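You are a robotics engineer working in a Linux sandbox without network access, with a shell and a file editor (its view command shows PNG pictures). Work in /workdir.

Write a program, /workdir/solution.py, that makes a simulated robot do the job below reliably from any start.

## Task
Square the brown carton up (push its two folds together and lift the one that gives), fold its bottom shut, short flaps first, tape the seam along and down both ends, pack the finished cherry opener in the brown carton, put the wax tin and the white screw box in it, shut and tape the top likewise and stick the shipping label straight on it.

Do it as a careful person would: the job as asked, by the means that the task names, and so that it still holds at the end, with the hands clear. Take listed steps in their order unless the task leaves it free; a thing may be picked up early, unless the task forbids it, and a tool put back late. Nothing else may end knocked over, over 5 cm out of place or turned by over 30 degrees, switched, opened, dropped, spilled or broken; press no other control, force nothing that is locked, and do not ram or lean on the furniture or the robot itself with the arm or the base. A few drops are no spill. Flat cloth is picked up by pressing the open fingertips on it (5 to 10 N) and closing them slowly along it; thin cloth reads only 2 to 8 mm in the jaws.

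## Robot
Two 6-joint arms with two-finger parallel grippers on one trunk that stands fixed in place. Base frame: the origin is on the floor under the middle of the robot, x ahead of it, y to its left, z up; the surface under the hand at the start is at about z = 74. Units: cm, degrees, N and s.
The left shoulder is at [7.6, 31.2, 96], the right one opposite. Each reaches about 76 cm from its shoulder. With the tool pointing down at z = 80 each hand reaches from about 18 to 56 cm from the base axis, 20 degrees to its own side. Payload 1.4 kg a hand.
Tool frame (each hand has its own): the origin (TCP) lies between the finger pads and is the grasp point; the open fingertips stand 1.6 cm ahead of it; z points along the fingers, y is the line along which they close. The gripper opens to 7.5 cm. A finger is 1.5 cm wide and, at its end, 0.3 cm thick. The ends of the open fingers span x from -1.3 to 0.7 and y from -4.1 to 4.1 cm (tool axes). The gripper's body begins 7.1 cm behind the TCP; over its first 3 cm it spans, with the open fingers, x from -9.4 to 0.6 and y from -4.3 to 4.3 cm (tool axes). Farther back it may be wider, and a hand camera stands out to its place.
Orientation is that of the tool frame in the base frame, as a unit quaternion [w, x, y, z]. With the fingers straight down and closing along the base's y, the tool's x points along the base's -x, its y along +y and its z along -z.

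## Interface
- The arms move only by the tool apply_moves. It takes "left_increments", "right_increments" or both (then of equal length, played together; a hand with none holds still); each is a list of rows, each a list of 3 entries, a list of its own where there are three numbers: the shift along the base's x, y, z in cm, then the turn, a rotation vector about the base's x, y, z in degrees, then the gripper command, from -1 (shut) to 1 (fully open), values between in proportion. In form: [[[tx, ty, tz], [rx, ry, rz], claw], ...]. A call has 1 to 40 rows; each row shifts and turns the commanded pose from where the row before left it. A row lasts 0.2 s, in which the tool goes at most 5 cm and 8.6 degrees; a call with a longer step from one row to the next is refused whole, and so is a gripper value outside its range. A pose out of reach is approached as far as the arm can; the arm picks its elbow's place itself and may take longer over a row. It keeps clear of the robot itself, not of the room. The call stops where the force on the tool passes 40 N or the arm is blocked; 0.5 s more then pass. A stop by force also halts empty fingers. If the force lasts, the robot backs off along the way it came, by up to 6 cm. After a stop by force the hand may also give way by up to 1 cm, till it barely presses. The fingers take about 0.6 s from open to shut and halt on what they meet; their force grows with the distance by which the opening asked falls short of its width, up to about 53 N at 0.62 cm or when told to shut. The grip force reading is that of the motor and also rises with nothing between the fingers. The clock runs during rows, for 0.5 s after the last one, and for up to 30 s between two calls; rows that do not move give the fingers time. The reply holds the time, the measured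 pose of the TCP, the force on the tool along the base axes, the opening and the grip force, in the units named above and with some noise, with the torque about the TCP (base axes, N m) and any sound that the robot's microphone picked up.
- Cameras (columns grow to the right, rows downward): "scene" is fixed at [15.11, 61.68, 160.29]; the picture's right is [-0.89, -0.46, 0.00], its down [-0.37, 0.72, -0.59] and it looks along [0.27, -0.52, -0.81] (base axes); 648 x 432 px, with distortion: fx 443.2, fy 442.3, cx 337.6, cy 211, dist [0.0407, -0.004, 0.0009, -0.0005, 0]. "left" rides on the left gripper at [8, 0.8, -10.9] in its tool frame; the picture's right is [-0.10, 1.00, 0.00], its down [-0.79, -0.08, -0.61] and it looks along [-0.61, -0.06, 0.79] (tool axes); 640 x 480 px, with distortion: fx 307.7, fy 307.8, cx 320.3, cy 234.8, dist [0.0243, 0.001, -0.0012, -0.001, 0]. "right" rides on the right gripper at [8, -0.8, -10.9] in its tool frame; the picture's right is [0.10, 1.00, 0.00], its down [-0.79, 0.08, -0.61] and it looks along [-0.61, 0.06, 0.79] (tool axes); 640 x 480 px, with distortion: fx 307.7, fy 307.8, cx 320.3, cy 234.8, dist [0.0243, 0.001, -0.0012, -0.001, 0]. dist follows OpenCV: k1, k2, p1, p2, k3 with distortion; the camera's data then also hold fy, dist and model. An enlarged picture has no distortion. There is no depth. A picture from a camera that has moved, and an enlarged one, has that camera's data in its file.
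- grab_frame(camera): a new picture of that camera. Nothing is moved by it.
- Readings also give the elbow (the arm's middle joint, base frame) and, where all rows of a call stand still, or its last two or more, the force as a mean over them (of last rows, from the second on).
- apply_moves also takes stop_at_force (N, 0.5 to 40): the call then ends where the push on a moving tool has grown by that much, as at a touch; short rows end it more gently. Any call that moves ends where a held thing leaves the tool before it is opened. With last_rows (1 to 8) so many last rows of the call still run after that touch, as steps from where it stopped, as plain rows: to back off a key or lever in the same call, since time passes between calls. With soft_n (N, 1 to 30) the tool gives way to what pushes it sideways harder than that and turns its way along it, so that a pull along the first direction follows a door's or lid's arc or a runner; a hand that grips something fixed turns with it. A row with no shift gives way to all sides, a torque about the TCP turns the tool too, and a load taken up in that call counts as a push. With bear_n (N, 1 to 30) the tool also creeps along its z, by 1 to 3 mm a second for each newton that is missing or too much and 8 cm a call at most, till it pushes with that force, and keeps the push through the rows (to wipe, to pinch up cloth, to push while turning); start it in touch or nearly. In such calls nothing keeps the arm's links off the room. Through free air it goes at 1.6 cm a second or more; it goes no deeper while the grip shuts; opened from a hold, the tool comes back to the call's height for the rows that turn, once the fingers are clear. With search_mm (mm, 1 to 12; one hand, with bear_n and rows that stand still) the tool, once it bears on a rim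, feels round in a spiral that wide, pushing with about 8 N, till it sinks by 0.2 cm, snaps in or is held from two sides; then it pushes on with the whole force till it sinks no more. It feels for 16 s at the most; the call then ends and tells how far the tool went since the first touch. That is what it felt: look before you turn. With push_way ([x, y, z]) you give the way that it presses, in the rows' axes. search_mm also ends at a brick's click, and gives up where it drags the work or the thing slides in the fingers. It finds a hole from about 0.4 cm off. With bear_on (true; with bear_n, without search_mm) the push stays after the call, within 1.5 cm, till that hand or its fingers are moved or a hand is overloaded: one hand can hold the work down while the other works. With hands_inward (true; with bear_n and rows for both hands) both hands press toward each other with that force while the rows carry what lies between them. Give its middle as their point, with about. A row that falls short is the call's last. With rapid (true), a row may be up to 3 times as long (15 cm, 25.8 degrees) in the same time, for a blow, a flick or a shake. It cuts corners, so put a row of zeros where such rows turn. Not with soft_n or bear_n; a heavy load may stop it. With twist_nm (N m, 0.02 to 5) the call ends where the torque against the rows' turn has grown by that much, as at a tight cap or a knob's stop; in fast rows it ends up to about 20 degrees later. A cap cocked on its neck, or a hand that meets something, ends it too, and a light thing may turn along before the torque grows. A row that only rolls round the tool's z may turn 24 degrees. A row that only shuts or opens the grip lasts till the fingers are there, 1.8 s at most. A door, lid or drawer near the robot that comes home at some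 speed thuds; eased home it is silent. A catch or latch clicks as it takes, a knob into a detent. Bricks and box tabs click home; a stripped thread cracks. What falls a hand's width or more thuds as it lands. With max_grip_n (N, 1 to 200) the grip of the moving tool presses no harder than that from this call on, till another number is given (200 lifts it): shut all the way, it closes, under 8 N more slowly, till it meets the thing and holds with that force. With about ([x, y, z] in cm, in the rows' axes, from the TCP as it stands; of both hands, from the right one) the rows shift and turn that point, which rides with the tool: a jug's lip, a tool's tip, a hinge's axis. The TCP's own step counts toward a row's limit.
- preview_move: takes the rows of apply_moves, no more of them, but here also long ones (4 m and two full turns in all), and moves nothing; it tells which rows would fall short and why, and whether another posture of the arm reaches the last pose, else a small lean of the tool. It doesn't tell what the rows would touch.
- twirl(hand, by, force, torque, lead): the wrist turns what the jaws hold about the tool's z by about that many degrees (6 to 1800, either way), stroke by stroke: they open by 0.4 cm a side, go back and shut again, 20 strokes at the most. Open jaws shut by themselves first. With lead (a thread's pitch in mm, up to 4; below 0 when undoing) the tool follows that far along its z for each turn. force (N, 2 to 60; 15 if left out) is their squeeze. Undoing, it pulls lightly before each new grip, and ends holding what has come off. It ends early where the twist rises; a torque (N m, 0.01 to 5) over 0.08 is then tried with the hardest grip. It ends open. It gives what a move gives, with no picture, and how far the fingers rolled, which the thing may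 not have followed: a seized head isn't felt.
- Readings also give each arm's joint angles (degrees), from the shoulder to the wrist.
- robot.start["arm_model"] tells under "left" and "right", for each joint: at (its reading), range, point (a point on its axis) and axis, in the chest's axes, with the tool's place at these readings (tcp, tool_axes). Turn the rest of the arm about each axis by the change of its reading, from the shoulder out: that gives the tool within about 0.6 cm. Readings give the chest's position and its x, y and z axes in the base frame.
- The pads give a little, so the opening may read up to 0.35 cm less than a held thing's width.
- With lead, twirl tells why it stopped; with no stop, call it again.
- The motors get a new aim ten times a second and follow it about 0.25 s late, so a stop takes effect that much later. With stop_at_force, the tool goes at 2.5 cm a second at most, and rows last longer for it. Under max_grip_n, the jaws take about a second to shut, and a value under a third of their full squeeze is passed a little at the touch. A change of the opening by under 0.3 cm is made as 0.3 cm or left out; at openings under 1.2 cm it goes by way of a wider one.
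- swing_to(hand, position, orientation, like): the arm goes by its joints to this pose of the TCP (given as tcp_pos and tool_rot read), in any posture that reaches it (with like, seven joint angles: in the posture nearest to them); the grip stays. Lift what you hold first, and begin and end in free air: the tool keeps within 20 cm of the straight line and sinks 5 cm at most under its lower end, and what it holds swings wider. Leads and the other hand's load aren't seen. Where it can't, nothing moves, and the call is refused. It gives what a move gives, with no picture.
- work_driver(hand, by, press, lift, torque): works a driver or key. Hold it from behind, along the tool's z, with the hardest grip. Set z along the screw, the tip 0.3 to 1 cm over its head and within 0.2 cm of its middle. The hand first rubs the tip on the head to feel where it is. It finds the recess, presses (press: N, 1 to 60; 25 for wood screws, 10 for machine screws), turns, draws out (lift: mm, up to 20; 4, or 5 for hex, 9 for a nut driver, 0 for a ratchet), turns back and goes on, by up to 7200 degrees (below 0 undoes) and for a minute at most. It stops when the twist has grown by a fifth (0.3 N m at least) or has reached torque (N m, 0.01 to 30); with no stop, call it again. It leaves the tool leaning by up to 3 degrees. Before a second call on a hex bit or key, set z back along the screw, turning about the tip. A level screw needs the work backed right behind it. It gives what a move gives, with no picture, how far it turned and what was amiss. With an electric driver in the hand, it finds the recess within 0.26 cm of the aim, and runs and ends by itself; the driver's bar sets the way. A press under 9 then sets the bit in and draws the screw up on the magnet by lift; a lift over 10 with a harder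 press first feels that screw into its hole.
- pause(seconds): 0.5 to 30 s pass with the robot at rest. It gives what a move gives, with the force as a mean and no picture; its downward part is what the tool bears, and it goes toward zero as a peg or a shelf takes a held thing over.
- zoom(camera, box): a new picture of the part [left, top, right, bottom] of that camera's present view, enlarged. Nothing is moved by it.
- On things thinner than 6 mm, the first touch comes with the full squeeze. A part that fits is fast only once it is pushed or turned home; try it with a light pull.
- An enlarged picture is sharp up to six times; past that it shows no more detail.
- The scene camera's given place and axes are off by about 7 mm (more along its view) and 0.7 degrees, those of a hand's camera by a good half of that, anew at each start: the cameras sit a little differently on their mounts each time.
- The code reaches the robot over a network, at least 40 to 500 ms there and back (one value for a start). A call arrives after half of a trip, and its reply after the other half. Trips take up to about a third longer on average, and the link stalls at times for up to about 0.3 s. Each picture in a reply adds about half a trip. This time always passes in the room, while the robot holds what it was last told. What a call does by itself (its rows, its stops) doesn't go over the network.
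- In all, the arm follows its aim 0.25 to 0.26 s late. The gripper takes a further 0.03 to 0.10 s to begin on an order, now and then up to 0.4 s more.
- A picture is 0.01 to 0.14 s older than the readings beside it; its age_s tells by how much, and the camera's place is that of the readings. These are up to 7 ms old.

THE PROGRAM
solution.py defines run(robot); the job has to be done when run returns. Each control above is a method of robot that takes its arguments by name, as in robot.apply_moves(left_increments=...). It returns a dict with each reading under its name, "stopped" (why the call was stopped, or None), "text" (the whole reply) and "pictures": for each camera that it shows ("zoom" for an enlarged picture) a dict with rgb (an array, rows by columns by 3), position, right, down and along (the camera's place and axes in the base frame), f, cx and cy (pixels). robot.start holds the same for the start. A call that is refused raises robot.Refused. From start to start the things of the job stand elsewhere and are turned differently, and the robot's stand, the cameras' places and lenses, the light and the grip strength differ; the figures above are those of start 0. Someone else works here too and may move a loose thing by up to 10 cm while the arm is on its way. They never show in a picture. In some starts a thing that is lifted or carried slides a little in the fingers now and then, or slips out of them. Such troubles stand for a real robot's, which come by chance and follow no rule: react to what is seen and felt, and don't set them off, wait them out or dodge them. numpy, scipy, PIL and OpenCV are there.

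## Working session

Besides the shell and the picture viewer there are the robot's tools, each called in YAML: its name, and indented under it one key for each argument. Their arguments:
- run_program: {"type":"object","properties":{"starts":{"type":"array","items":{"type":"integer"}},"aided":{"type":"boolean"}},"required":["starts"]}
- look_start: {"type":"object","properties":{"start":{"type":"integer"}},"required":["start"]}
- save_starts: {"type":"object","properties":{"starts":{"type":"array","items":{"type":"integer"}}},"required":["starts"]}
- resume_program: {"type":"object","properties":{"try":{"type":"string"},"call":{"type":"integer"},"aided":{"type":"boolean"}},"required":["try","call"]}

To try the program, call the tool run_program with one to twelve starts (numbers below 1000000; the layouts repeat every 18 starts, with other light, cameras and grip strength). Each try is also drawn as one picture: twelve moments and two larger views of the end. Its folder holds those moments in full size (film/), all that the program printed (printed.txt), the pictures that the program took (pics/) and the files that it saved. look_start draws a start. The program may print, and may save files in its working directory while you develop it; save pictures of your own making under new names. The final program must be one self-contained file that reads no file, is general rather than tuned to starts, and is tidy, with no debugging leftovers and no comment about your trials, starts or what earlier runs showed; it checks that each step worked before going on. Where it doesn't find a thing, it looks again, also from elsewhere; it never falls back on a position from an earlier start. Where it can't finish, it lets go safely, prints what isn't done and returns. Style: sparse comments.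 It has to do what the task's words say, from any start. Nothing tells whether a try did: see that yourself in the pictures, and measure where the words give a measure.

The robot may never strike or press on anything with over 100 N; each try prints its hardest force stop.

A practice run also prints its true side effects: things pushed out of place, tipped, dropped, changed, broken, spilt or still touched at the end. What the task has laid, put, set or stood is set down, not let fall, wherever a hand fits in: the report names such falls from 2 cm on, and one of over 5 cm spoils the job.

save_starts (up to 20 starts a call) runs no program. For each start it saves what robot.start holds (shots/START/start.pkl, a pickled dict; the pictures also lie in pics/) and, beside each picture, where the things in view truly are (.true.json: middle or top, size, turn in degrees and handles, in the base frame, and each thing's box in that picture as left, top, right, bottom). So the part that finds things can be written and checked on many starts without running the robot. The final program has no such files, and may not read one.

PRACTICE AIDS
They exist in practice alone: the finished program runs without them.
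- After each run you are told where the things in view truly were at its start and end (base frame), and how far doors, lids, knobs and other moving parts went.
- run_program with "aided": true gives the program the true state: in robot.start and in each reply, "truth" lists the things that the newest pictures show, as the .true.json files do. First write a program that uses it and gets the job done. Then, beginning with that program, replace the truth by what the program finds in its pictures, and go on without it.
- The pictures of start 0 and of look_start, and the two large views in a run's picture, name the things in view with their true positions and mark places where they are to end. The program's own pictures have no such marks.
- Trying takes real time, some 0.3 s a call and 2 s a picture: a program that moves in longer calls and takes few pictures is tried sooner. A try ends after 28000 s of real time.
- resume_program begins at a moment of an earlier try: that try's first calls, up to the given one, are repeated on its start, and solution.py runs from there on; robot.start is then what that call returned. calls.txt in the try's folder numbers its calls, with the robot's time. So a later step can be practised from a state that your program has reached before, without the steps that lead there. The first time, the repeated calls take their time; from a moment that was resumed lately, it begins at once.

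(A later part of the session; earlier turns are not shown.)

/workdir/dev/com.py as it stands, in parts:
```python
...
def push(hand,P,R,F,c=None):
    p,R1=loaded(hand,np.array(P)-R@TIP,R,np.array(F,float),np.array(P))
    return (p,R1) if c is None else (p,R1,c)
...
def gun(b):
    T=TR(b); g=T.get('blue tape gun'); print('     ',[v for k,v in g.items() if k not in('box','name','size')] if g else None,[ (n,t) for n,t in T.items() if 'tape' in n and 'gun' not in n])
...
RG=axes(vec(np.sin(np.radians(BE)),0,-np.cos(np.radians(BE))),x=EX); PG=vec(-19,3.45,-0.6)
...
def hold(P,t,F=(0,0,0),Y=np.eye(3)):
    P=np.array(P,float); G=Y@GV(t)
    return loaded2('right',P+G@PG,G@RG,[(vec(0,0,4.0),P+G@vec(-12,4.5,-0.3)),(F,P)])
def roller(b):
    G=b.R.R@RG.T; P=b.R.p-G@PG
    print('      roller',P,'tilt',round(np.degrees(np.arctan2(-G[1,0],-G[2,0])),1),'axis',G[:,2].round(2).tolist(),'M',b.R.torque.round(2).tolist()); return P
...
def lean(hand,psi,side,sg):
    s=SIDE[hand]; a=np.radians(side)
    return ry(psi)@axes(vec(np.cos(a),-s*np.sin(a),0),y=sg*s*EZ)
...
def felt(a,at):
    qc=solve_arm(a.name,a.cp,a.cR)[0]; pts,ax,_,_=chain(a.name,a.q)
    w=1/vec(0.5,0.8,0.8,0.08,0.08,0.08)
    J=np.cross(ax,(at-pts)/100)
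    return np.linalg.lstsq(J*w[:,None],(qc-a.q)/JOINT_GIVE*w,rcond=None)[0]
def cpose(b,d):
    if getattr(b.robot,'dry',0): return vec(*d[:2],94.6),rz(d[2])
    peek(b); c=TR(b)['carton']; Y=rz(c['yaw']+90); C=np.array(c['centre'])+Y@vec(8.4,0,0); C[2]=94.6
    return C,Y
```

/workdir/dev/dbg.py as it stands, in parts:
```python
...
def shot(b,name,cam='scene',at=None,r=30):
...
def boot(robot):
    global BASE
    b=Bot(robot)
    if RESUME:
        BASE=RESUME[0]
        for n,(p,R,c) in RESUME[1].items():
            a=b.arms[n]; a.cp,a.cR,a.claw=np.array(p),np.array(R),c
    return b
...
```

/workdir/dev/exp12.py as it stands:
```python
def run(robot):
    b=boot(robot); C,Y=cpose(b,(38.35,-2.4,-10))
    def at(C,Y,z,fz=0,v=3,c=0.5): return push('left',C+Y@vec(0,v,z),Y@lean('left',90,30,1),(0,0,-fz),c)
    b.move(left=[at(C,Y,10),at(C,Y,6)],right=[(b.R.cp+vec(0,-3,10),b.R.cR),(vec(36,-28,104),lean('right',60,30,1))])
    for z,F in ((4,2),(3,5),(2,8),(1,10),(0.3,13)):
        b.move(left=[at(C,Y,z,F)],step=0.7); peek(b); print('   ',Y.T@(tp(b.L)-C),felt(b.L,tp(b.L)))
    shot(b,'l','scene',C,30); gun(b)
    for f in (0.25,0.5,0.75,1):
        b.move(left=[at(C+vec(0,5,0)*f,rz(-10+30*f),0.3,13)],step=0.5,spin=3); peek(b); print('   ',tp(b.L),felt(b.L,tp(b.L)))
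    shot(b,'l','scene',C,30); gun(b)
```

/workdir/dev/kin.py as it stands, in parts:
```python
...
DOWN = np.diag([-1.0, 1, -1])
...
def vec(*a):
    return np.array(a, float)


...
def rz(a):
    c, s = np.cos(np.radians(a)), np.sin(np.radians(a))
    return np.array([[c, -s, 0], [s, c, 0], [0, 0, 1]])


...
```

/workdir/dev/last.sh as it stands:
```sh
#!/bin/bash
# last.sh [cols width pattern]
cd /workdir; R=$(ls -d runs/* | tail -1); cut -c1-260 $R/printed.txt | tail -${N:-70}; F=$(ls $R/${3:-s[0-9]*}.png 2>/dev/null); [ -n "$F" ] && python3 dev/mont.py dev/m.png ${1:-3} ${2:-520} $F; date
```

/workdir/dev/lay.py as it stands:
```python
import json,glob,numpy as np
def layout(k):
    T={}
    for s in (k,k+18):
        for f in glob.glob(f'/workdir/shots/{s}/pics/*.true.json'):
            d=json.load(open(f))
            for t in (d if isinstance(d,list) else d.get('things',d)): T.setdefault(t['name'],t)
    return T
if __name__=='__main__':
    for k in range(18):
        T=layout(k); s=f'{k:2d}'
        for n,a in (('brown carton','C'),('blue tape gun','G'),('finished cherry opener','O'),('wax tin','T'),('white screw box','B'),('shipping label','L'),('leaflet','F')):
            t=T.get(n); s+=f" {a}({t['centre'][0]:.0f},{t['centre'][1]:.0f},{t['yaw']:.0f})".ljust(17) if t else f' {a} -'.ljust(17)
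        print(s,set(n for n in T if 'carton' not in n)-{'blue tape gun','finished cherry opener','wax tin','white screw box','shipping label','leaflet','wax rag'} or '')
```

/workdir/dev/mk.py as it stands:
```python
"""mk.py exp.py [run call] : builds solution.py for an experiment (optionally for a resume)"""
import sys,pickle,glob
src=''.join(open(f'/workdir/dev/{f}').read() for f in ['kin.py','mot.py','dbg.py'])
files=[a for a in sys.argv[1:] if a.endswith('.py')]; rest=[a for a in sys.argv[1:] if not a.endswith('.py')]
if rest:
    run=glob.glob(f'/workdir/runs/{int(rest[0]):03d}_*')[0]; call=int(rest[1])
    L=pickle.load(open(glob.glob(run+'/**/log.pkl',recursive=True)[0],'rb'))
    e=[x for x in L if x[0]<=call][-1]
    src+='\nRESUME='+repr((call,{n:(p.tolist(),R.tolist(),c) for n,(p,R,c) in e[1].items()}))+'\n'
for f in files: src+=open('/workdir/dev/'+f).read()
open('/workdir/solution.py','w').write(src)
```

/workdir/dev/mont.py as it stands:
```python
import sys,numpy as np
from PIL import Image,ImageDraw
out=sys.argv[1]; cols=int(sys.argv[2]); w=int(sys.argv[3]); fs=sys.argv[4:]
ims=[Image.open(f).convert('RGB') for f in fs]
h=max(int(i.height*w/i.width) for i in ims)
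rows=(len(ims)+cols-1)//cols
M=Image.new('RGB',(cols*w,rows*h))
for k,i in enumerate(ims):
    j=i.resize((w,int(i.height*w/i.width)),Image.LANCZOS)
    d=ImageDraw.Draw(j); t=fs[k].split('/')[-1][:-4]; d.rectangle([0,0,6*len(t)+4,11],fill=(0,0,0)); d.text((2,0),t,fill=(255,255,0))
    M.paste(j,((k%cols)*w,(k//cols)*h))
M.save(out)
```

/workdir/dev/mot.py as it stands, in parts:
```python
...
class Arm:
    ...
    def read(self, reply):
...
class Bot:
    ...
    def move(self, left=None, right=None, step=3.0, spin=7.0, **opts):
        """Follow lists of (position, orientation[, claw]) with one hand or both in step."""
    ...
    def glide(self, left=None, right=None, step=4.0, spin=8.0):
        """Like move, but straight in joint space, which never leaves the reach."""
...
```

resume_program:
  try: "034_start9"
  call: 150
  aided: true

```text
start 9: the program ran to its end; ended at 356 s after 2 calls; force stops 0; side effects: none; picture: runs/035_start9/film.png
truly, at the start (base frame, cm): brown carton middle [39.5, 12.2, 74.2], turned -90.0 degrees; finished cherry opener middle [39.0, 39.0, 76.0], turned 180.0 degrees; brown carton inside top [34.0, 12.2, 82.6], turned -90.0 degrees; wax tin middle [60.0, 28.4, 75.1], turned 12.0 degrees; white screw box middle [68.7, 40.5, 75.0], turned -148.0 degrees; shipping label middle [64.5, -29.0, 81.5], turned -90.0 degrees; brown carton back bottom flap middle [29.2, -4.2, 75.1], turned to 0.0 degrees (shut 90.0, open 0.0); brown carton back wall middle [39.5, -4.2, 75.1], turned to 178.0 degrees (shut 90.0, open 0.0); brown carton front bottom flap middle [29.2, 12.2, 74.2], turned to 0.0 degrees (shut 90.0, open 0.0); brown carton back top flap middle [49.8, -4.2, 75.1], turned to 0.0 degrees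 (shut 90.0, open 0.0); brown carton left bottom flap middle [29.6, 19.0, 74.9], turned to 0.0 degrees (shut 90.0, open 0.0); wax rag middle [53.5, 69.3, 90.1], its own corners [[42.7, 79.8, 90.1], [42.8, 59.1, 90.1], [63.7, 59.1, 90.1], [63.6, 79.9, 90.1]], 100% lying open; brown carton left wall middle [39.5, 19.0, 74.9], turned to 2.0 degrees (shut 90.0, open 0.0); brown carton front top flap middle [49.8, 12.2, 74.2], turned to 0.0 degrees (shut 90.0, open 0.0); blue tape gun middle [40.4, -32.6, 76.9], turned 10.0 degrees; brown carton left top flap middle [49.4, 19.0, 74.9], turned to 0.0 degrees (shut 90.0, open 0.0)
truly, at the end (base frame, cm): brown carton middle [30.1, -0.9, 88.4], turned -100.0 degrees; finished cherry opener middle [39.0, 39.0, 76.0], turned 180.0 degrees; brown carton inside top [38.3, -2.4, 93.9], turned -100.0 degrees; wax tin middle [60.0, 28.4, 75.1], turned 12.0 degrees; white screw box middle [68.7, 40.5, 75.0], turned -148.0 degrees; shipping label middle [64.5, -29.0, 81.5], turned -90.0 degrees; brown carton front bottom flap middle [33.4, -1.5, 97.0], turned to 53.5 degrees (shut 90.0, open 0.0); brown carton back bottom flap middle [43.5, -2.7, 97.0], turned to 52.9 degrees (shut 90.0, open 0.0); brown carton left bottom flap middle [40.6, 8.7, 93.9], turned to 92.5 degrees (shut 90.0, open 0.0); brown carton back wall middle [46.8, -3.3, 88.4], turned to 87.8 degrees (shut 90.0, open 0.0); brown carton right bottom flap middle [36.3, -12.9, 93.6], turned to 96.5 degrees (shut 90.0, open 0.0); brown carton left wall middle [41.2, 12.8, 88.4], turned to 92.2 degrees (shut 90.0, open 0.0); brown carton right wall middle [35.7, -17.1, 88.4], turned to 92.2 degrees (shut 90.0, open 0.0); brown carton back top flap middle [46.7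, -3.3, 78.1], turned to 0.5 degrees (shut 90.0, open 0.0); brown carton front top flap middle [30.2, -0.9, 78.1], turned to 1.5 degrees (shut 90.0, open 0.0); brown carton right top flap middle [35.7, -17.0, 78.5], turned to 0.7 degrees (shut 90.0, open 0.0)
truly, parts that move: brown carton back bottom flap turns from 90 (shut) to 0 (open) degrees: 0 at the start, 0 to 90.4 on the way, 52.9 at the end; brown carton back wall turns from 90 (shut) to 0 (open) degrees: 178 at the start, 87.8 to 178 on the way, 87.8 at the end; brown carton front bottom flap turns from 90 (shut) to 0 (open) degrees: 0 at the start, 0 to 90.5 on the way, 53.5 at the end; brown carton back top flap turns from 90 (shut) to 0 (open) degrees: 0 at the start, 0 to 1.5 on the way, 0.5 at the end; brown carton left bottom flap turns from 90 (shut) to 0 (open) degrees: 0 at the start, 0 to 92.6 on the way, 92.5 at the end; brown carton left wall turns from 90 (shut) to 0 (open) degrees: 2 at the start, 2 to 92.2 on the way, 92.2 at the end; brown carton front top flap turns from 90 (shut) to 0 (open) degrees: 0 at the start, 0 to 3.2 on the way, 1.5 at the end; brown carton left top flap turns from 90 (shut) to 0 (open) degrees: 0 at the start, 0 to 0 on the way, 0 at the end
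```

```bash
cd /workdir; N=100 dev/last.sh 2 520 | grep -v '^#.*o[0-9.]* *$' | cut -c1-200
```

```text
#151 t356 L[38.3 1.5 105.8] e[0. 0. 0.] r0.0 F[-4. 3. -3.] o5.66 R[51.3 -6.3 104.9] e[1.3 0.5 0.9] r3.8 F[1. 1. 1.] o0.0  {'left hand out of reach, approached as far as the arm can': 'row 4 (row 4: jo
    -> 152 abort C[30.1, -0.9, 88.4] y-100.0 t90 lw=92 lb=92 rb=96 fb=54 bb=53 rt=1 ft=2 bt=0 
                                                                                                                                                                                                        
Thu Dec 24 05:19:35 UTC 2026
```

View /workdir/dev/m.png

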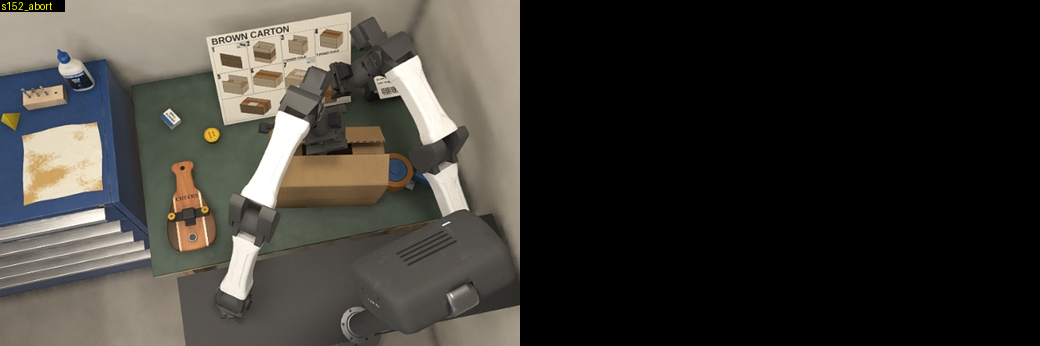

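```bash
cd /workdir; sed -i "s/lean('left',90,30,1)/lean('left',90,38,1)/; s/at(C,Y,10)/at(C,Y,8.5)/" dev/exp12.py; python3 dev/mk.py com.py exp12.py 34 150; python3 dev/dry.py
```

```text
3: l10 r4[19, 45, 32, 84, 41, -65] |5: l18 |5: l22 |5: l23 |5: l25 |5: l26 |8: l28 |8: l34 |8: l39 |8: l43 |
```

resume_program:
  try: "034_start9"
  call: 150
  aided: true

```text
start 9: the program ran to its end; ended at 379 s after 22 calls; force stops 0; side effects: carton back bottom is still touched; carton front bottom is still touched; picture: runs/036_start9/film.png
truly, at the start (base frame, cm): brown carton middle [39.5, 12.2, 74.2], turned -90.0 degrees; finished cherry opener middle [39.0, 39.0, 76.0], turned 180.0 degrees; brown carton inside top [34.0, 12.2, 82.6], turned -90.0 degrees; wax tin middle [60.0, 28.4, 75.1], turned 12.0 degrees; white screw box middle [68.7, 40.5, 75.0], turned -148.0 degrees; shipping label middle [64.5, -29.0, 81.5], turned -90.0 degrees; brown carton back bottom flap middle [29.2, -4.2, 75.1], turned to 0.0 degrees (shut 90.0, open 0.0); brown carton back wall middle [39.5, -4.2, 75.1], turned to 178.0 degrees (shut 90.0, open 0.0); brown carton front bottom flap middle [29.2, 12.2, 74.2], turned to 0.0 degrees (shut 90.0, open 0.0); brown carton back top flap middle [49.8, -4.2, 75.1], turned to 0.0 degrees (shut 90.0, open 0.0); brown carton left bottom flap middle [29.6, 19.0, 74.9], turned to 0.0 degrees (shut 90.0, open 0.0); wax rag middle [53.5, 69.3, 90.1], its own corners [[42.7, 79.8, 90.1], [42.8, 59.1, 90.1], [63.7, 59.1, 90.1], [63.6, 79.9, 90.1]], 100% lying open; brown carton left wall middle [39.5, 19.0, 74.9], turned to 2.0 degrees (shut 90.0, open 0.0); brown carton front top flap middle [49.8, 12.2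, 74.2], turned to 0.0 degrees (shut 90.0, open 0.0); blue tape gun middle [40.4, -32.6, 76.9], turned 10.0 degrees; brown carton left top flap middle [49.4, 19.0, 74.9], turned to 0.0 degrees (shut 90.0, open 0.0)
truly, at the end (base frame, cm): brown carton middle [28.6, 0.7, 88.4], turned -96.0 degrees; finished cherry opener middle [39.0, 39.0, 76.0], turned 180.0 degrees; wax tin middle [60.0, 28.4, 75.1], turned 12.0 degrees; white screw box middle [68.7, 40.5, 75.0], turned -148.0 degrees; shipping label middle [64.5, -29.0, 81.5], turned -90.0 degrees; brown carton back bottom flap middle [41.3, 0.0, 94.7], turned to 87.1 degrees (shut 90.0, open 0.0); brown carton left bottom flap middle [38.4, 11.0, 93.9], turned to 92.4 degrees (shut 90.0, open 0.0); brown carton front bottom flap middle [32.8, 0.2, 94.4], turned to 90.4 degrees (shut 90.0, open 0.0); brown carton back wall middle [45.5, -0.5, 88.4], turned to 87.8 degrees (shut 90.0, open 0.0); brown carton left wall middle [38.7, 15.2, 88.4], turned to 92.2 degrees (shut 90.0, open 0.0); brown carton right bottom flap middle [35.7, -10.8, 93.6], turned to 96.5 degrees (shut 90.0, open 0.0); brown carton right wall middle [35.4, -15.0, 88.4], turned to 92.2 degrees (shut 90.0, open 0.0); brown carton front top flap middle [29.0, 0.7, 78.1], turned to 4.5 degrees (shut 90.0, open 0.0); brown carton left top flap middle [38.7, 15.1, 78.5], turned to 1.0 degrees (shut 90.0, open 0.0); brown carton back top flap middle [45.6, -0.5, 78.1], turned to -1.0 degrees (shut 90.0, open 0.0); brown carton right top flap middle [35.4, -14.9, 78.5], turned to 0.6 degrees (shut 90.0, open 0.0)
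truly, parts that move: brown carton back bottom flap turns from 90 (shut) to 0 (open) degrees: 0 at the start, 0 to 87.1 on the way, 87.1 at the end; brown carton back wall turns from 90 (shut) to 0 (open) degrees: 178 at the start, 87.8 to 178 on the way, 87.8 at the end; brown carton front bottom flap turns from 90 (shut) to 0 (open) degrees: 0 at the start, 0 to 90.4 on the way, 90.4 at the end; brown carton back top flap turns from 90 (shut) to 0 (open) degrees: 0 at the start, -1 to 0.6 on the way, -1 at the end; brown carton left bottom flap turns from 90 (shut) to 0 (open) degrees: 0 at the start, 0 to 92.5 on the way, 92.4 at the end; brown carton left wall turns from 90 (shut) to 0 (open) degrees: 2 at the start, 2 to 92.2 on the way, 92.2 at the end; brown carton front top flap turns from 90 (shut) to 0 (open) degrees: 0 at the start, 0 to 4.7 on the way, 4.5 at the end; brown carton left top flap turns from 90 (shut) to 0 (open) degrees: 0 at the start, 0 to 1 on the way, 1 at the end
```

```bash
cd /workdir; N=100 dev/last.sh 2 520 | grep -v '^#.*o[0-9.]* *$' | cut -c1-200
```

```text
    -> C[30.1, -0.9, 88.4] y-100.0 t90 lw=92 lb=92 rb=96 fb=59 bb=57 rt=1 ft=2 bt=0 
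    [-0.1  2.9  4.1] [ 0.5 -0.5 -1.9]
    -> C[30.1, -0.9, 88.4] y-100.0 t90 lw=92 lb=92 rb=96 fb=68 bb=64 rt=1 ft=2 bt=0 
    [0.1 3.  2.8] [ 0.  -0.1 -3.9]
    -> C[30.1, -0.9, 88.4] y-100.0 t90 lw=92 lb=92 rb=96 fb=77 bb=72 rt=1 ft=2 bt=1 
    [0.1 3.1 1.9] [-0.2 -0.2 -7.2]
    -> C[30.1, -0.9, 88.4] y-100.0 t90 lw=92 lb=92 rb=96 fb=86 bb=81 rt=1 ft=2 bt=1 
    [0.2 3.2 0.9] [-0.2 -0.5 -9.5]
    -> C[30.1, -0.9, 88.4] y-100.0 t90 lw=92 lb=92 rb=96 fb=90 bb=87 rt=1 ft=2 bt=1 
    [0.2 3.2 0.3] [ -0.2  -0.5 -12.6]
    -> 163 l C[30.1, -0.9, 88.4] y-100.0 t90 lw=92 lb=92 rb=96 fb=90 bb=87 rt=1 ft=2 bt=1 
      [[34.3, -26.8, 76.9], 51.0, 0, [74.0, 79.8], [[29.7, -35.2, 76.9]]] []
    -> C[30.0, -0.9, 88.4] y-100.0 t90 lw=92 lb=92 rb=96 fb=90 bb=85 rt=1 ft=2 bt=0 
    [39.   1.  94.9] [ -0.7   1.9 -10.9]
    -> C[29.7, -0.7, 88.4] y-100.0 t90 lw=92 lb=92 rb=96 fb=90 bb=85 rt=1 ft=4 bt=-1 
    [38.9  1.8 94.9] [ -1.2   3.9 -10. ]
    -> C[29.1, 0.0, 88.4] y-99.0 t90 lw=92 lb=92 rb=96 fb=90 bb=86 rt=1 ft=5 bt=-1 
    [38.4  2.9 94.9] [-1.4  4.2 -9.3]
    -> C[28.6, 0.7, 88.4] y-96.0 t90 lw=92 lb=92 rb=96 fb=90 bb=87 rt=1 ft=4 bt=-1 
    [37.8  4.3 94.8] [-1.3  3.6 -9.3]
    -> 172 l C[28.6, 0.7, 88.4] y-96.0 t90 lw=92 lb=92 rb=96 fb=90 bb=87 lt=1 rt=1 ft=4 bt=-1 
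      None []
                                                                                                                                                                                                        
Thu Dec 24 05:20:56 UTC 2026
```

View /workdir/dev/m.png

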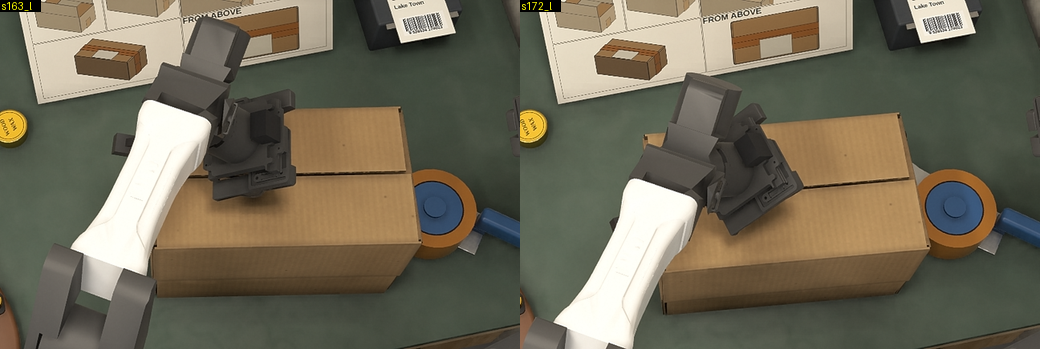

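```bash
cd /workdir
cat > dev/exp13.py <<'EOF'
def run(robot):
    b=boot(robot); C,Y=cpose(b,(37.05,0.1,-6))
    def at(C,Y,z,fz=0,v=4,c=0.5): return push('left',C+Y@vec(0,v,z),Y@lean('left',90,38,1),(0,0,-fz),c)
    G=rz(51); O=vec(34.3,-26.8,76.9)+G@vec(14.1,-5.1,0)
    h=O+G@PG; R=rz(54)@RG
    b.move(left=[at(C,Y,0.3,16)],spin=3)
    b.glide(right=[(vec(34,-30,100),rz(20)@DOWN,0.3),(h+vec(0,0,18),R)])
    b.move(right=[(h+vec(0,0,5),R)])
    shot(b,'a','scene',h,30); gun(b)
    b.move(right=[(h,R)],step=1.5)
    b.move(right=[(b.R.cp,b.R.cR,-1)])
    b.move(right=[(h+vec(0,0,6),R)],step=1)
    b.move(right=[(h+vec(0,0,22),R)],step=2)
    b.glide(right=[hold(C+Y@vec(2,-24,3),0,Y=Y)])
    b.move(right=[hold(C+Y@vec(0,-19,-6),0,Y=Y)]); roller(b)
    shot(b,'a','scene',C,35);gun(b)
    def go(v,z,t,F,step=0.7):
        b.move(right=[hold(C+Y@vec(0,v,z),t,Y@vec(*F),Y)],step=step); P=roller(b)
        print('      felt',felt(b.R,P),'rel',Y.T@(P-C))
    go(-16.6,-6,0,(0,0,0))
    go(-15.6,-6,0,(0,6,0))
    shot(b,'a','scene',C+vec(0,-15,0),15);gun(b)
    go(-15.6,-3,0,(0,6,0))
    go(-15.8,-1,0,(0,4,0))
    shot(b,'a','scene',C+vec(0,-15,0),15);gun(b)
    go(-16.6,3,0,(0,0,0))
    shot(b,'a','scene',C+vec(0,-15,0),15);gun(b)
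    go(-14,2,10,(0,0,0))
    go(-12,1.2,20,(0,2,-6))
    go(-8,1.2,20,(0,2,-6))
    shot(b,'a','scene',C+vec(0,-15,0),15);gun(b)
EOF
python3 dev/mk.py com.py exp13.py 36 172; python3 dev/dry.py
```

```text
5: l29 |6: r4[-12, -5, 118, 67, 0, 114] |7: r4[-12, -4, 123, 61, 0, 114] |9: r4[-12, 10, 139, 31, 0, 114] |10: r4[-12, 18, 141, 21, 0, 114] |11: r4[-12, 16, 141, 24, 0, 114] |12: r4[-12, 3, 134, 42, 0, 114] |13: r9 |14: r21 |19: r22 |20: r23 |22: r26 |23: r33 |25: r37 |27: r29 |28: r24 |29: r21 |
```

resume_program:
  try: "036_start9"
  call: 172
  aided: true

```text
start 9: the program ran to its end; ended at 411 s after 14 calls; force stops 0; side effects: carton back bottom is still touched; carton front bottom is still touched; tape gun is still touched; picture: runs/037_start9/film.png
truly, at the start (base frame, cm): brown carton middle [39.5, 12.2, 74.2], turned -90.0 degrees; finished cherry opener middle [39.0, 39.0, 76.0], turned 180.0 degrees; brown carton inside top [34.0, 12.2, 82.6], turned -90.0 degrees; wax tin middle [60.0, 28.4, 75.1], turned 12.0 degrees; white screw box middle [68.7, 40.5, 75.0], turned -148.0 degrees; shipping label middle [64.5, -29.0, 81.5], turned -90.0 degrees; brown carton back bottom flap middle [29.2, -4.2, 75.1], turned to 0.0 degrees (shut 90.0, open 0.0); brown carton back wall middle [39.5, -4.2, 75.1], turned to 178.0 degrees (shut 90.0, open 0.0); brown carton front bottom flap middle [29.2, 12.2, 74.2], turned to 0.0 degrees (shut 90.0, open 0.0); brown carton back top flap middle [49.8, -4.2, 75.1], turned to 0.0 degrees (shut 90.0, open 0.0); brown carton left bottom flap middle [29.6, 19.0, 74.9], turned to 0.0 degrees (shut 90.0, open 0.0); wax rag middle [53.5, 69.3, 90.1], its own corners [[42.7,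 79.8, 90.1], [42.8, 59.1, 90.1], [63.7, 59.1, 90.1], [63.6, 79.9, 90.1]], 100% lying open; brown carton left wall middle [39.5, 19.0, 74.9], turned to 2.0 degrees (shut 90.0, open 0.0); brown carton front top flap middle [49.8, 12.2, 74.2], turned to 0.0 degrees (shut 90.0, open 0.0); blue tape gun middle [40.4, -32.6, 76.9], turned 10.0 degrees; brown carton left top flap middle [49.4, 19.0, 74.9], turned to 0.0 degrees (shut 90.0, open 0.0)
truly, at the end (base frame, cm): brown carton middle [29.2, 0.7, 88.4], turned -97.0 degrees; finished cherry opener middle [39.0, 39.0, 76.0], turned 180.0 degrees; wax tin middle [60.0, 28.4, 75.1], turned 12.0 degrees; white screw box middle [68.7, 40.5, 75.0], turned -148.0 degrees; shipping label middle [64.5, -29.0, 81.5], turned -90.0 degrees; brown carton back bottom flap middle [42.0, -1.1, 95.7], turned to 73.1 degrees (shut 90.0, open 0.0); brown carton front bottom flap middle [33.3, 0.2, 95.2], turned to 79.2 degrees (shut 90.0, open 0.0); blue tape gun middle [34.2, -26.6, 100.9], turned -158.0 degrees; brown carton left bottom flap middle [38.8, 10.5, 93.9], turned to 92.4 degrees (shut 90.0, open 0.0); brown carton back wall middle [46.0, -1.6, 88.4], turned to 91.1 degrees (shut 90.0, open 0.0); brown carton left wall middle [39.4, 14.6, 88.4], turned to 88.9 degrees (shut 90.0, open 0.0); brown carton right bottom flap middle [36.4, -11.4, 93.6], turned to 96.4 degrees (shut 90.0, open 0.0); brown carton right wall middle [35.9, -15.5, 88.4], turned to 88.9 degrees (shut 90.0, open 0.0); brown carton back top flap middle [46.0, -1.6, 78.1], turned to -0.0 degrees (shut 90.0, open 0.0); brown carton front top flap middle [29.3, 0.7, 78.1], turned to 0.8 degrees (shut 90.0, open 0.0); brown carton left top flap middle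 [39.3, 14.6, 78.5], turned to 0.9 degrees (shut 90.0, open 0.0)
truly, parts that move: brown carton back bottom flap turns from 90 (shut) to 0 (open) degrees: 0 at the start, 0 to 88 on the way, 73.1 at the end; brown carton back wall turns from 90 (shut) to 0 (open) degrees: 178 at the start, 87.8 to 178 on the way, 91.1 at the end; brown carton front bottom flap turns from 90 (shut) to 0 (open) degrees: 0 at the start, 0 to 90.4 on the way, 79.2 at the end; brown carton back top flap turns from 90 (shut) to 0 (open) degrees: 0 at the start, -1 to 0.6 on the way, -0 at the end; brown carton left bottom flap turns from 90 (shut) to 0 (open) degrees: 0 at the start, 0 to 92.5 on the way, 92.4 at the end; brown carton left wall turns from 90 (shut) to 0 (open) degrees: 2 at the start, 2 to 92.2 on the way, 88.9 at the end; brown carton front top flap turns from 90 (shut) to 0 (open) degrees: 0 at the start, 0 to 4.7 on the way, 0.8 at the end; brown carton left top flap turns from 90 (shut) to 0 (open) degrees: 0 at the start, 0 to 1 on the way, 0.9 at the end
```

```bash
cd /workdir; N=100 dev/last.sh 3 520 | cut -c1-200
```

```text
#173 t382 L[37.7 5.2 95.8] e[2.5 -3.6 5. ] r13.4 F[1. 0. 15.] o5.66  
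#174 t390 R[32.7 -31.4 94.3] e[0.2 0.2 0. ] r0.6 F[3. -1. 1.] o4.83  
#175 t392 R[32.8 -31.4 81.5] e[0.3 0.3 0.2] r0.9 F[-1. -0. 2.] o4.83  
    -> 177 a C[28.9, 1.5, 88.4] y-96.0 t90 lw=89 lb=92 rb=96 fb=90 bb=88 rt=1 ft=3 bt=-0 
      [[34.3, -26.8, 76.9], 51.0, 0, [74.0, 79.8], [[29.7, -35.2, 76.9]]] []
#178 t395 R[32.7 -31.5 76.4] e[0.2 0.1 0.1] r0.6 F[-2. 0. 2.] o4.83  
#179 t396 R[32.8 -31.6 76.4] e[0.3 0. 0.1] r1.0 F[1. -0. -0.] o2.18  
#180 t398 R[31.6 -31.9 81.5] e[-0.9 -0.3 -0.8] r2.6 F[0. 0. -5.] o2.18  
#181 t401 R[32.1 -31.9 97.2] e[-0.4 -0.3 -1.1] r2.8 F[-1. 1. -5.] o2.18  
#182 t406 R[37. -27.2 116.8] e[0.4 0.3 -3.3] r6.9 F[1. -0. -5.] o2.18  
#183 t408 R[35.7 -24.3 108.4] e[0.3 -2.1 -2. ] r5.5 F[3. -12. -2.] o2.18  {'the right forearm leant on something, up to 35 N': '', 'hardest press of base, trunk or arm so far': '32 N'}
      roller [ 36.2 -20.5  89.5] tilt -0.9 axis [-0.99, 0.16, -0.02] M [0.08, 0.01, 0.1]
    -> 184 a C[28.9, 1.5, 88.4] y-96.0 t90 lw=89 lb=92 rb=96 fb=90 bb=88 lt=1 ft=3 bt=-0 
      [[34.8, -26.4, 103.1], -172.0, 88, [87.6, 118.6], [[35.6, -24.6, 112.4]]] []
#185 t410 R[35.5 -24.4 106. ] e[0. 0. 0.] r0.0 F[0. -2. -3.] o2.18 stopped in row 3 (right hand): the arm was blocked (forearm on something outside); the commanded pose is now the measured one {'the r
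    -> 186 abort C[29.2, 0.7, 88.4] y-97.0 t90 lw=89 lb=92 rb=96 fb=79 bb=73 lt=1 ft=1 bt=-0 
                                                                                                                                                                                                        
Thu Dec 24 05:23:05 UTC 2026
```

View /workdir/dev/m.png

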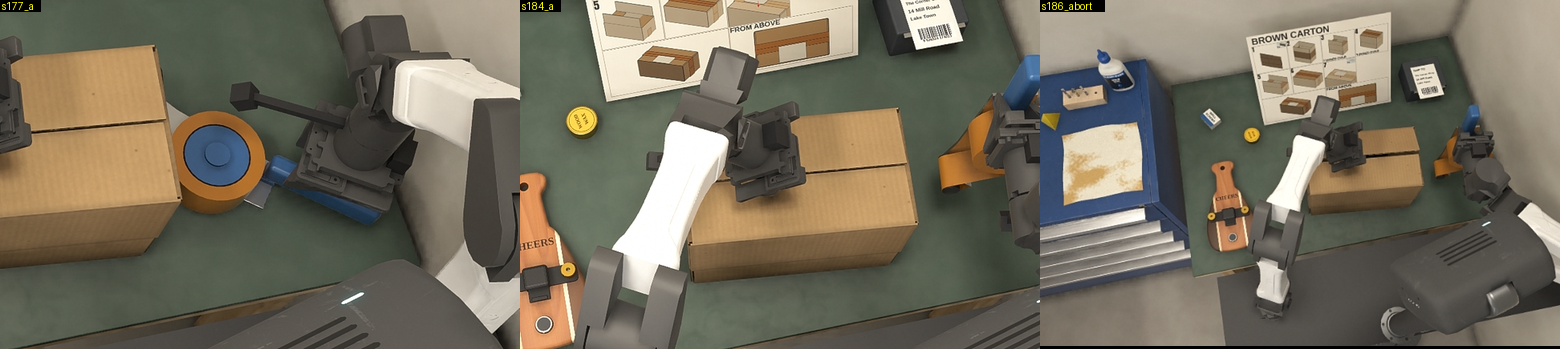

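```bash
cd /workdir
cat > dev/exp13.py <<'EOF'
def run(robot):
    b=boot(robot); C,Y=cpose(b,(37.25,0.6,-6))
    def at(C,Y,z,fz=0,v=4,c=0.5): return push('left',C+Y@vec(0,v,z),Y@lean('left',90,38,1),(0,0,-fz),c)
    b.move(left=[at(C,Y,3.3,3)],step=1)
    b.move(left=[at(vec(41,0,94.6),rz(8),3.3,3)],step=0.5,spin=2)
    C,Y=cpose(b,(40.5,0,0))
    b.move(left=[at(C,Y,5,0),at(C,Y,3,5),at(C,Y,0.3,16)],step=1)
    C,Y=cpose(b,(40.5,0,0))
    b.move(right=[hold(C+Y@vec(0,-19,-5),0,Y=Y)]); roller(b)
    shot(b,'a','scene',C,35);gun(b)
    def go(v,z,t,F,step=0.7):
        b.move(right=[hold(C+Y@vec(0,v,z),t,Y@vec(*F),Y)],step=step); P=roller(b)
        print('      felt',felt(b.R,P),'rel',Y.T@(P-C))
    go(-16.6,-5,0,(0,0,0))
    go(-15.6,-5,0,(0,6,0))
    shot(b,'a','scene',C+vec(0,-15,0),15);gun(b)
    go(-15.6,-3,0,(0,6,0))
    go(-15.8,-1,0,(0,4,0))
    shot(b,'a','scene',C+vec(0,-15,0),15);gun(b)
    go(-16.6,3,0,(0,0,0))
    shot(b,'a','scene',C+vec(0,-15,0),15);gun(b)
    go(-14,2,10,(0,0,0))
    go(-12,1.2,20,(0,2,-6))
    go(-8,1.2,20,(0,2,-6))
    shot(b,'a','scene',C+vec(0,-15,0),15);gun(b)
EOF
python3 dev/mk.py com.py exp13.py 37 182; python3 dev/dry.py
```

```text
3: l26 |4: l27 |6: l25 |8: r28 |13: r28 |14: r30 |16: r32 |17: r36 |19: r40 |21: r46 |22: r39 |23: r34 |
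```

resume_program:
  try: "037_start9"
  call: 182
  aided: true

```text
start 9: the program ran to its end; ended at 438 s after 18 calls; force stops 0; side effects: carton back bottom is still touched; carton front bottom is still touched; tape gun is still touched; picture: runs/038_start9/film.png
truly, at the start (base frame, cm): brown carton middle [39.5, 12.2, 74.2], turned -90.0 degrees; finished cherry opener middle [39.0, 39.0, 76.0], turned 180.0 degrees; brown carton inside top [34.0, 12.2, 82.6], turned -90.0 degrees; wax tin middle [60.0, 28.4, 75.1], turned 12.0 degrees; white screw box middle [68.7, 40.5, 75.0], turned -148.0 degrees; shipping label middle [64.5, -29.0, 81.5], turned -90.0 degrees; brown carton back bottom flap middle [29.2, -4.2, 75.1], turned to 0.0 degrees (shut 90.0, open 0.0); brown carton back wall middle [39.5, -4.2, 75.1], turned to 178.0 degrees (shut 90.0, open 0.0); brown carton front bottom flap middle [29.2, 12.2, 74.2], turned to 0.0 degrees (shut 90.0, open 0.0); brown carton back top flap middle [49.8, -4.2, 75.1], turned to 0.0 degrees (shut 90.0, open 0.0); brown carton left bottom flap middle [29.6, 19.0, 74.9], turned to 0.0 degrees (shut 90.0, open 0.0); wax rag middle [53.5, 69.3, 90.1], its own corners [[42.7, 79.8, 90.1], [42.8, 59.1, 90.1], [63.7, 59.1, 90.1], [63.6, 79.9, 90.1]], 100% lying open; brown carton left wall middle [39.5, 19.0, 74.9], turned to 2.0 degrees (shut 90.0, open 0.0); brown carton front top flap middle [49.8, 12.2, 74.2], turned to 0.0 degrees (shut 90.0, open 0.0); blue tape gun middle [40.4, -32.6, 76.9], turned 10.0 degrees; brown carton left top flap middle [49.4, 19.0, 74.9], turned to 0.0 degrees (shut 90.0, open 0.0)
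truly, at the end (base frame, cm): brown carton middle [30.1, 1.9, 88.4], turned -98.0 degrees; finished cherry opener middle [39.0, 39.0, 76.0], turned 180.0 degrees; brown carton inside top [38.5, 0.7, 93.9], turned -98.0 degrees; wax tin middle [60.0, 28.4, 75.1], turned 12.0 degrees; white screw box middle [68.7, 40.5, 75.0], turned -148.0 degrees; shipping label middle [64.5, -29.0, 81.5], turned -90.0 degrees; brown carton back bottom flap middle [42.6, -0.3, 94.7], turned to 87.0 degrees (shut 90.0, open 0.0); brown carton left bottom flap middle [40.0, 11.4, 93.9], turned to 92.4 degrees (shut 90.0, open 0.0); brown carton front bottom flap middle [34.3, 1.3, 94.4], turned to 90.4 degrees (shut 90.0, open 0.0); blue tape gun middle [40.3, -12.1, 109.7], turned -101.0 degrees; brown carton back wall middle [46.8, -0.9, 88.4], turned to 91.4 degrees (shut 90.0, open 0.0); brown carton right bottom flap middle [37.0, -10.4, 93.6], turned to 96.3 degrees (shut 90.0, open 0.0); brown carton back top flap middle [46.7, -0.9, 78.1], turned to 0.4 degrees (shut 90.0, open 0.0); brown carton front top flap middle [30.3, 1.9, 78.1], turned to 2.2 degrees (shut 90.0, open 0.0); brown carton right wall middle [36.3, -14.5, 88.4], turned to 88.6 degrees (shut 90.0, open 0.0); leaflet middle [72.9, 3.0, 87.3], turned -90.0 degrees
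truly, parts that move: brown carton back bottom flap turns from 90 (shut) to 0 (open) degrees: 0 at the start, 0 to 88 on the way, 87 at the end; brown carton back wall turns from 90 (shut) to 0 (open) degrees: 178 at the start, 87.8 to 178 on the way, 91.4 at the end; brown carton front bottom flap turns from 90 (shut) to 0 (open) degrees: 0 at the start, 0 to 90.4 on the way, 90.4 at the end; brown carton back top flap turns from 90 (shut) to 0 (open) degrees: 0 at the start, -1 to 3 on the way, 0.4 at the end; brown carton left bottom flap turns from 90 (shut) to 0 (open) degrees: 0 at the start, 0 to 92.4 on the way, 92.4 at the end; brown carton left wall turns from 90 (shut) to 0 (open) degrees: 2 at the start, 2 to 92.2 on the way, 88.6 at the end; brown carton front top flap turns from 90 (shut) to 0 (open) degrees: 0 at the start, 0 to 4.5 on the way, 2.2 at the end; brown carton left top flap turns from 90 (shut) to 0 (open) degrees: 0 at the start, 0 to 0 on the way, 0 at the end
```

```bash
cd /workdir; N=100 dev/last.sh 3 520 | cut -c1-200
```

```text
#183 t409 L[37.7 5.5 98.7] e[0.2 -0.9 0.8] r2.6 F[-1. 0. 0.] o5.67  
#184 t411 L[39. 5.3 98.6] e[-0.7 -0.5 0.9] r2.4 F[-4. 2. 1.] o5.67  
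#185 t416 L[40.2 5.3 95.9] e[2.6 -3.4 5.5] r14.3 F[-1. 1. 16.] o5.61  
#186 t417 R[41.2 -22.4 108.8] e[-0. -0. -3.5] r7.2 F[-2. -1. -4.] o2.18  
      roller [ 40.7 -19.   89.8] tilt -0.1 axis [-1.0, -0.0, -0.0] M [0.05, 0.05, 0.01]
    -> 188 a C[30.1, 1.9, 88.4] y-98.0 t90 lw=89 lb=92 rb=96 fb=90 bb=87 ft=2 bt=0 
      [[40.8, -24.5, 103.0], -132.0, 89, [87.4, 118.5], [[41.0, -22.6, 112.3]]] []
#189 t420 R[41.2 -19.9 108.5] e[-0.1 0.1 -3.6] r7.0 F[-2. -1. -7.] o2.18  
      roller [ 40.6 -16.4  89.5] tilt -0.1 axis [-1.0, -0.01, -0.0] M [0.07, -0.09, 0.07]
      felt [-1.9 -1.1  5.6] rel [  0.1 -16.4  -5.1]
#190 t422 R[41.2 -18.8 108.3] e[0.3 -3. -6.2] r17.7 F[-2. -7. -4.] o2.18  
      roller [ 40.4 -15.1  89.4] tilt -0.6 axis [-1.0, -0.02, 0.01] M [-0.94, 0.04, 0.06]
      felt [-1.6  4.2  5.9] rel [ -0.1 -15.1  -5.2]
    -> 191 a C[30.1, 1.9, 88.4] y-98.0 t90 lb=92 rb=96 fb=90 bb=87 rt=1 ft=2 bt=0 
      [[40.6, -21.3, 102.4], -128.0, 88, [86.8, 118.1], [[40.9, -19.2, 111.7]]] []
#192 t425 R[41.3 -18.6 109.6] e[0.5 -2.7 -6.9] r18.5 F[-2. -5. -7.] o2.18  
      roller [ 40.2 -15.1  90.6] tilt -0.2 axis [-1.0, -0.02, 0.02] M [-0.86, 0.07, 0.05]
      felt [-4.9  3.7  9. ] rel [ -0.3 -15.1  -4. ]
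#193 t426 R[41.2 -18.8 111.9] e[0.3 -1.6 -5.7] r14.1 F[-1. -3. -5.] o2.18  
      roller [ 40.3 -15.3  92.9] tilt -0.2 axis [-1.0, -0.02, 0.01] M [-0.54, 0.02, -0.03]
      felt [-2.9  2.   7.1] rel [ -0.2 -15.3  -1.7]
    -> 194 a C[30.1, 1.9, 88.4] y-98.0 t90 lb=92 rb=96 fb=90 bb=87 rt=1 ft=2 bt=0 
      [[40.7, -21.2, 106.0], -132.0, 88, [90.3, 121.7], [[41.1, -19.1, 115.3]]] []
#195 t429 R[41.4 -19.9 116.3] e[0.4 0.2 -3.9] r7.1 F[1. 2. -4.] o2.18  
      roller [ 40.8 -16.5  97.3] tilt -0.0 axis [-1.0, -0.01, 0.0] M [0.1, -0.1, -0.04]
      felt [-3.1 -1.3  6.3] rel [  0.3 -16.5   2.7]
    -> 196 a C[30.1, 1.9, 88.4] y-98.0 t90 lb=92 rb=96 fb=90 bb=87 rt=1 ft=2 bt=0 
      [[40.9, -22.0, 110.4], -117.0, 89, [94.8, 126.1], [[41.1, -19.9, 119.7]]] []
#197 t432 R[41.3 -14.3 115.9] e[0.2 -0.1 -2.9] r5.9 F[0. -1. -4.] o2.18  
      roller [ 40.7 -14.3  96.6] tilt 10.4 axis [-1.0, -0.01, -0.0] M [0.08, 0.0, 0.01]
      felt [-2.2 -0.2  5.7] rel [  0.2 -14.3   2. ]
#198 t436 R[41.3 -9.8 114.2] e[0.2 -2.3 -0.3] r7.9 F[1. -1. 4.] o2.18  
      roller [ 40.2 -14.3  95.4] tilt 23.8 axis [-1.0, 0.03, 0.02] M [-0.77, 0.11, -0.2]
      felt [-3.   4.2 -0. ] rel [ -0.3 -14.3   0.8]
#199 t438 R[41.4 -7.5 113.2] e[0.4 -4. -1.2] r15.0 F[2. -5. 3.] o2.18  
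      roller [ 39.4 -13.8  95.1] tilt 29.4 axis [-0.99, 0.09, 0.04] M [-1.27, 0.05, 0.12]
      felt [-2.6  6.8 -1.1] rel [ -1.1 -13.8   0.5]
    -> 200 a C[30.1, 1.9, 88.4] y-98.0 t90 lb=92 rb=96 fb=90 bb=87 rt=1 ft=2 bt=0 
      [[40.3, -12.1, 109.7], -101.0, 87, [93.4, 126.0], [[41.4, -5.5, 116.4]]] []
                                                                                                                                                                                                        
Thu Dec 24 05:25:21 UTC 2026
```

View /workdir/dev/m.png

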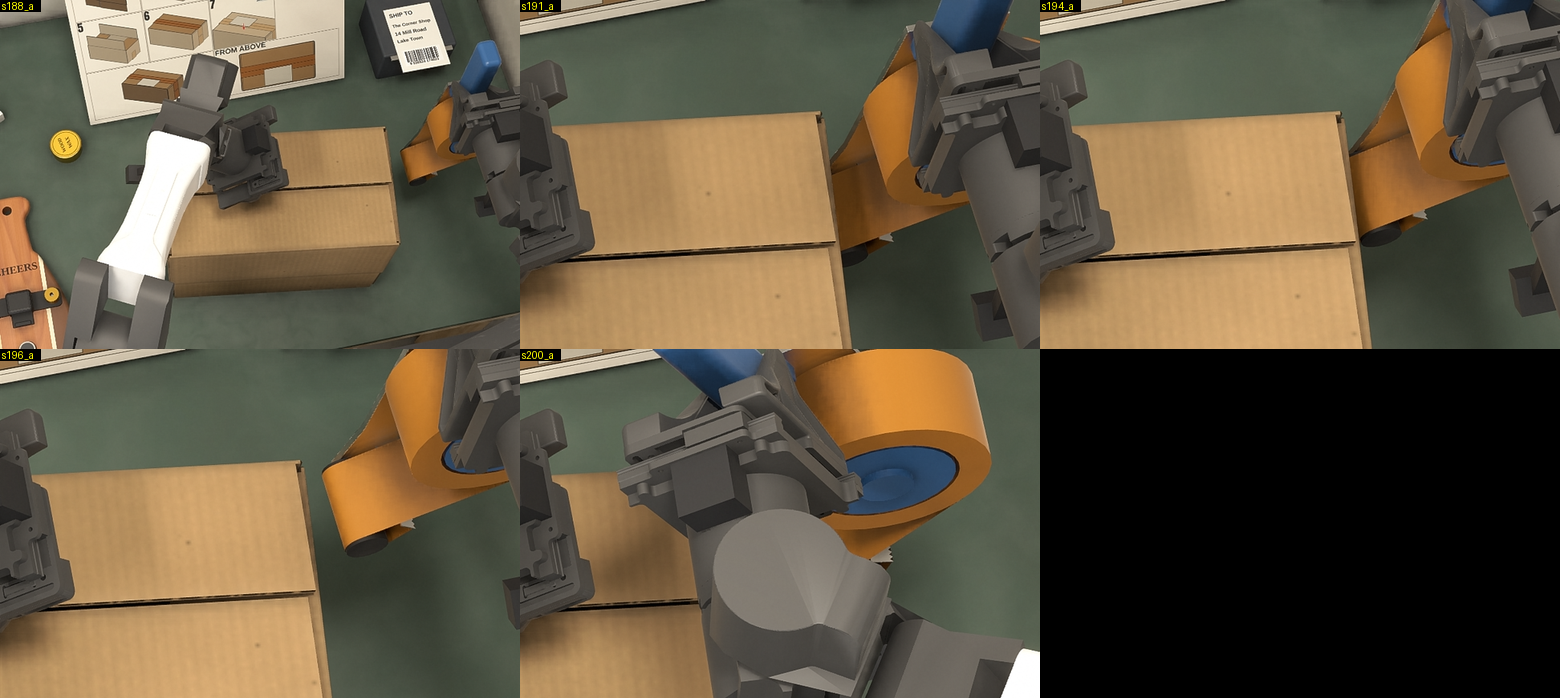

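```bash
cd /workdir; sed -i "s/getattr(b.robot,'dry',0)/type(b.robot).__name__=='Mock'/" dev/com.py
python3 - <<'EOF'
s=open('/workdir/dev/exp13.py').read()
s=s.replace("""    b.move(left=[at(C,Y,3.3,3)],step=1)
    b.move(left=[at(vec(41,0,94.6),rz(8),3.3,3)],step=0.5,spin=2)
""","""    b.move(left=[at(C,Y,6,0),at(C,Y,6,0,-3),at(C,Y,3.3,3,-3)],step=1)
    b.move(left=[at(vec(42,1,94.6),rz(8),3.3,3,-3)],step=0.5,spin=2)
    b.move(left=[at(vec(41.5,1,94.6),rz(8),6,0,-3)],step=1)
""").replace("at(C,Y,5,0)","at(C,Y,6,0)").replace("""    go(-14,2,10,(0,0,0))
    go(-12,1.2,20,(0,2,-6))
    go(-8,1.2,20,(0,2,-6))""","""    go(-12,3,10,(0,0,0))
    go(-12,1.2,10,(0,0,-8))
    go(-8,1.2,10,(0,2,-8))
    go(-8,5,0,(0,0,0))""")
open('/workdir/dev/exp13.py','w').write(s)
EOF
python3 dev/mk.py com.py exp13.py 37 182; python3 dev/dry.py
```

```text
3: l21 |4: l30 |5: l29 |7: l23 |9: r28 |14: r28 |15: r30 |17: r32 |18: r36 |20: r40 |22: r43 |23: r43 |24: r39 |25: r39 |
```

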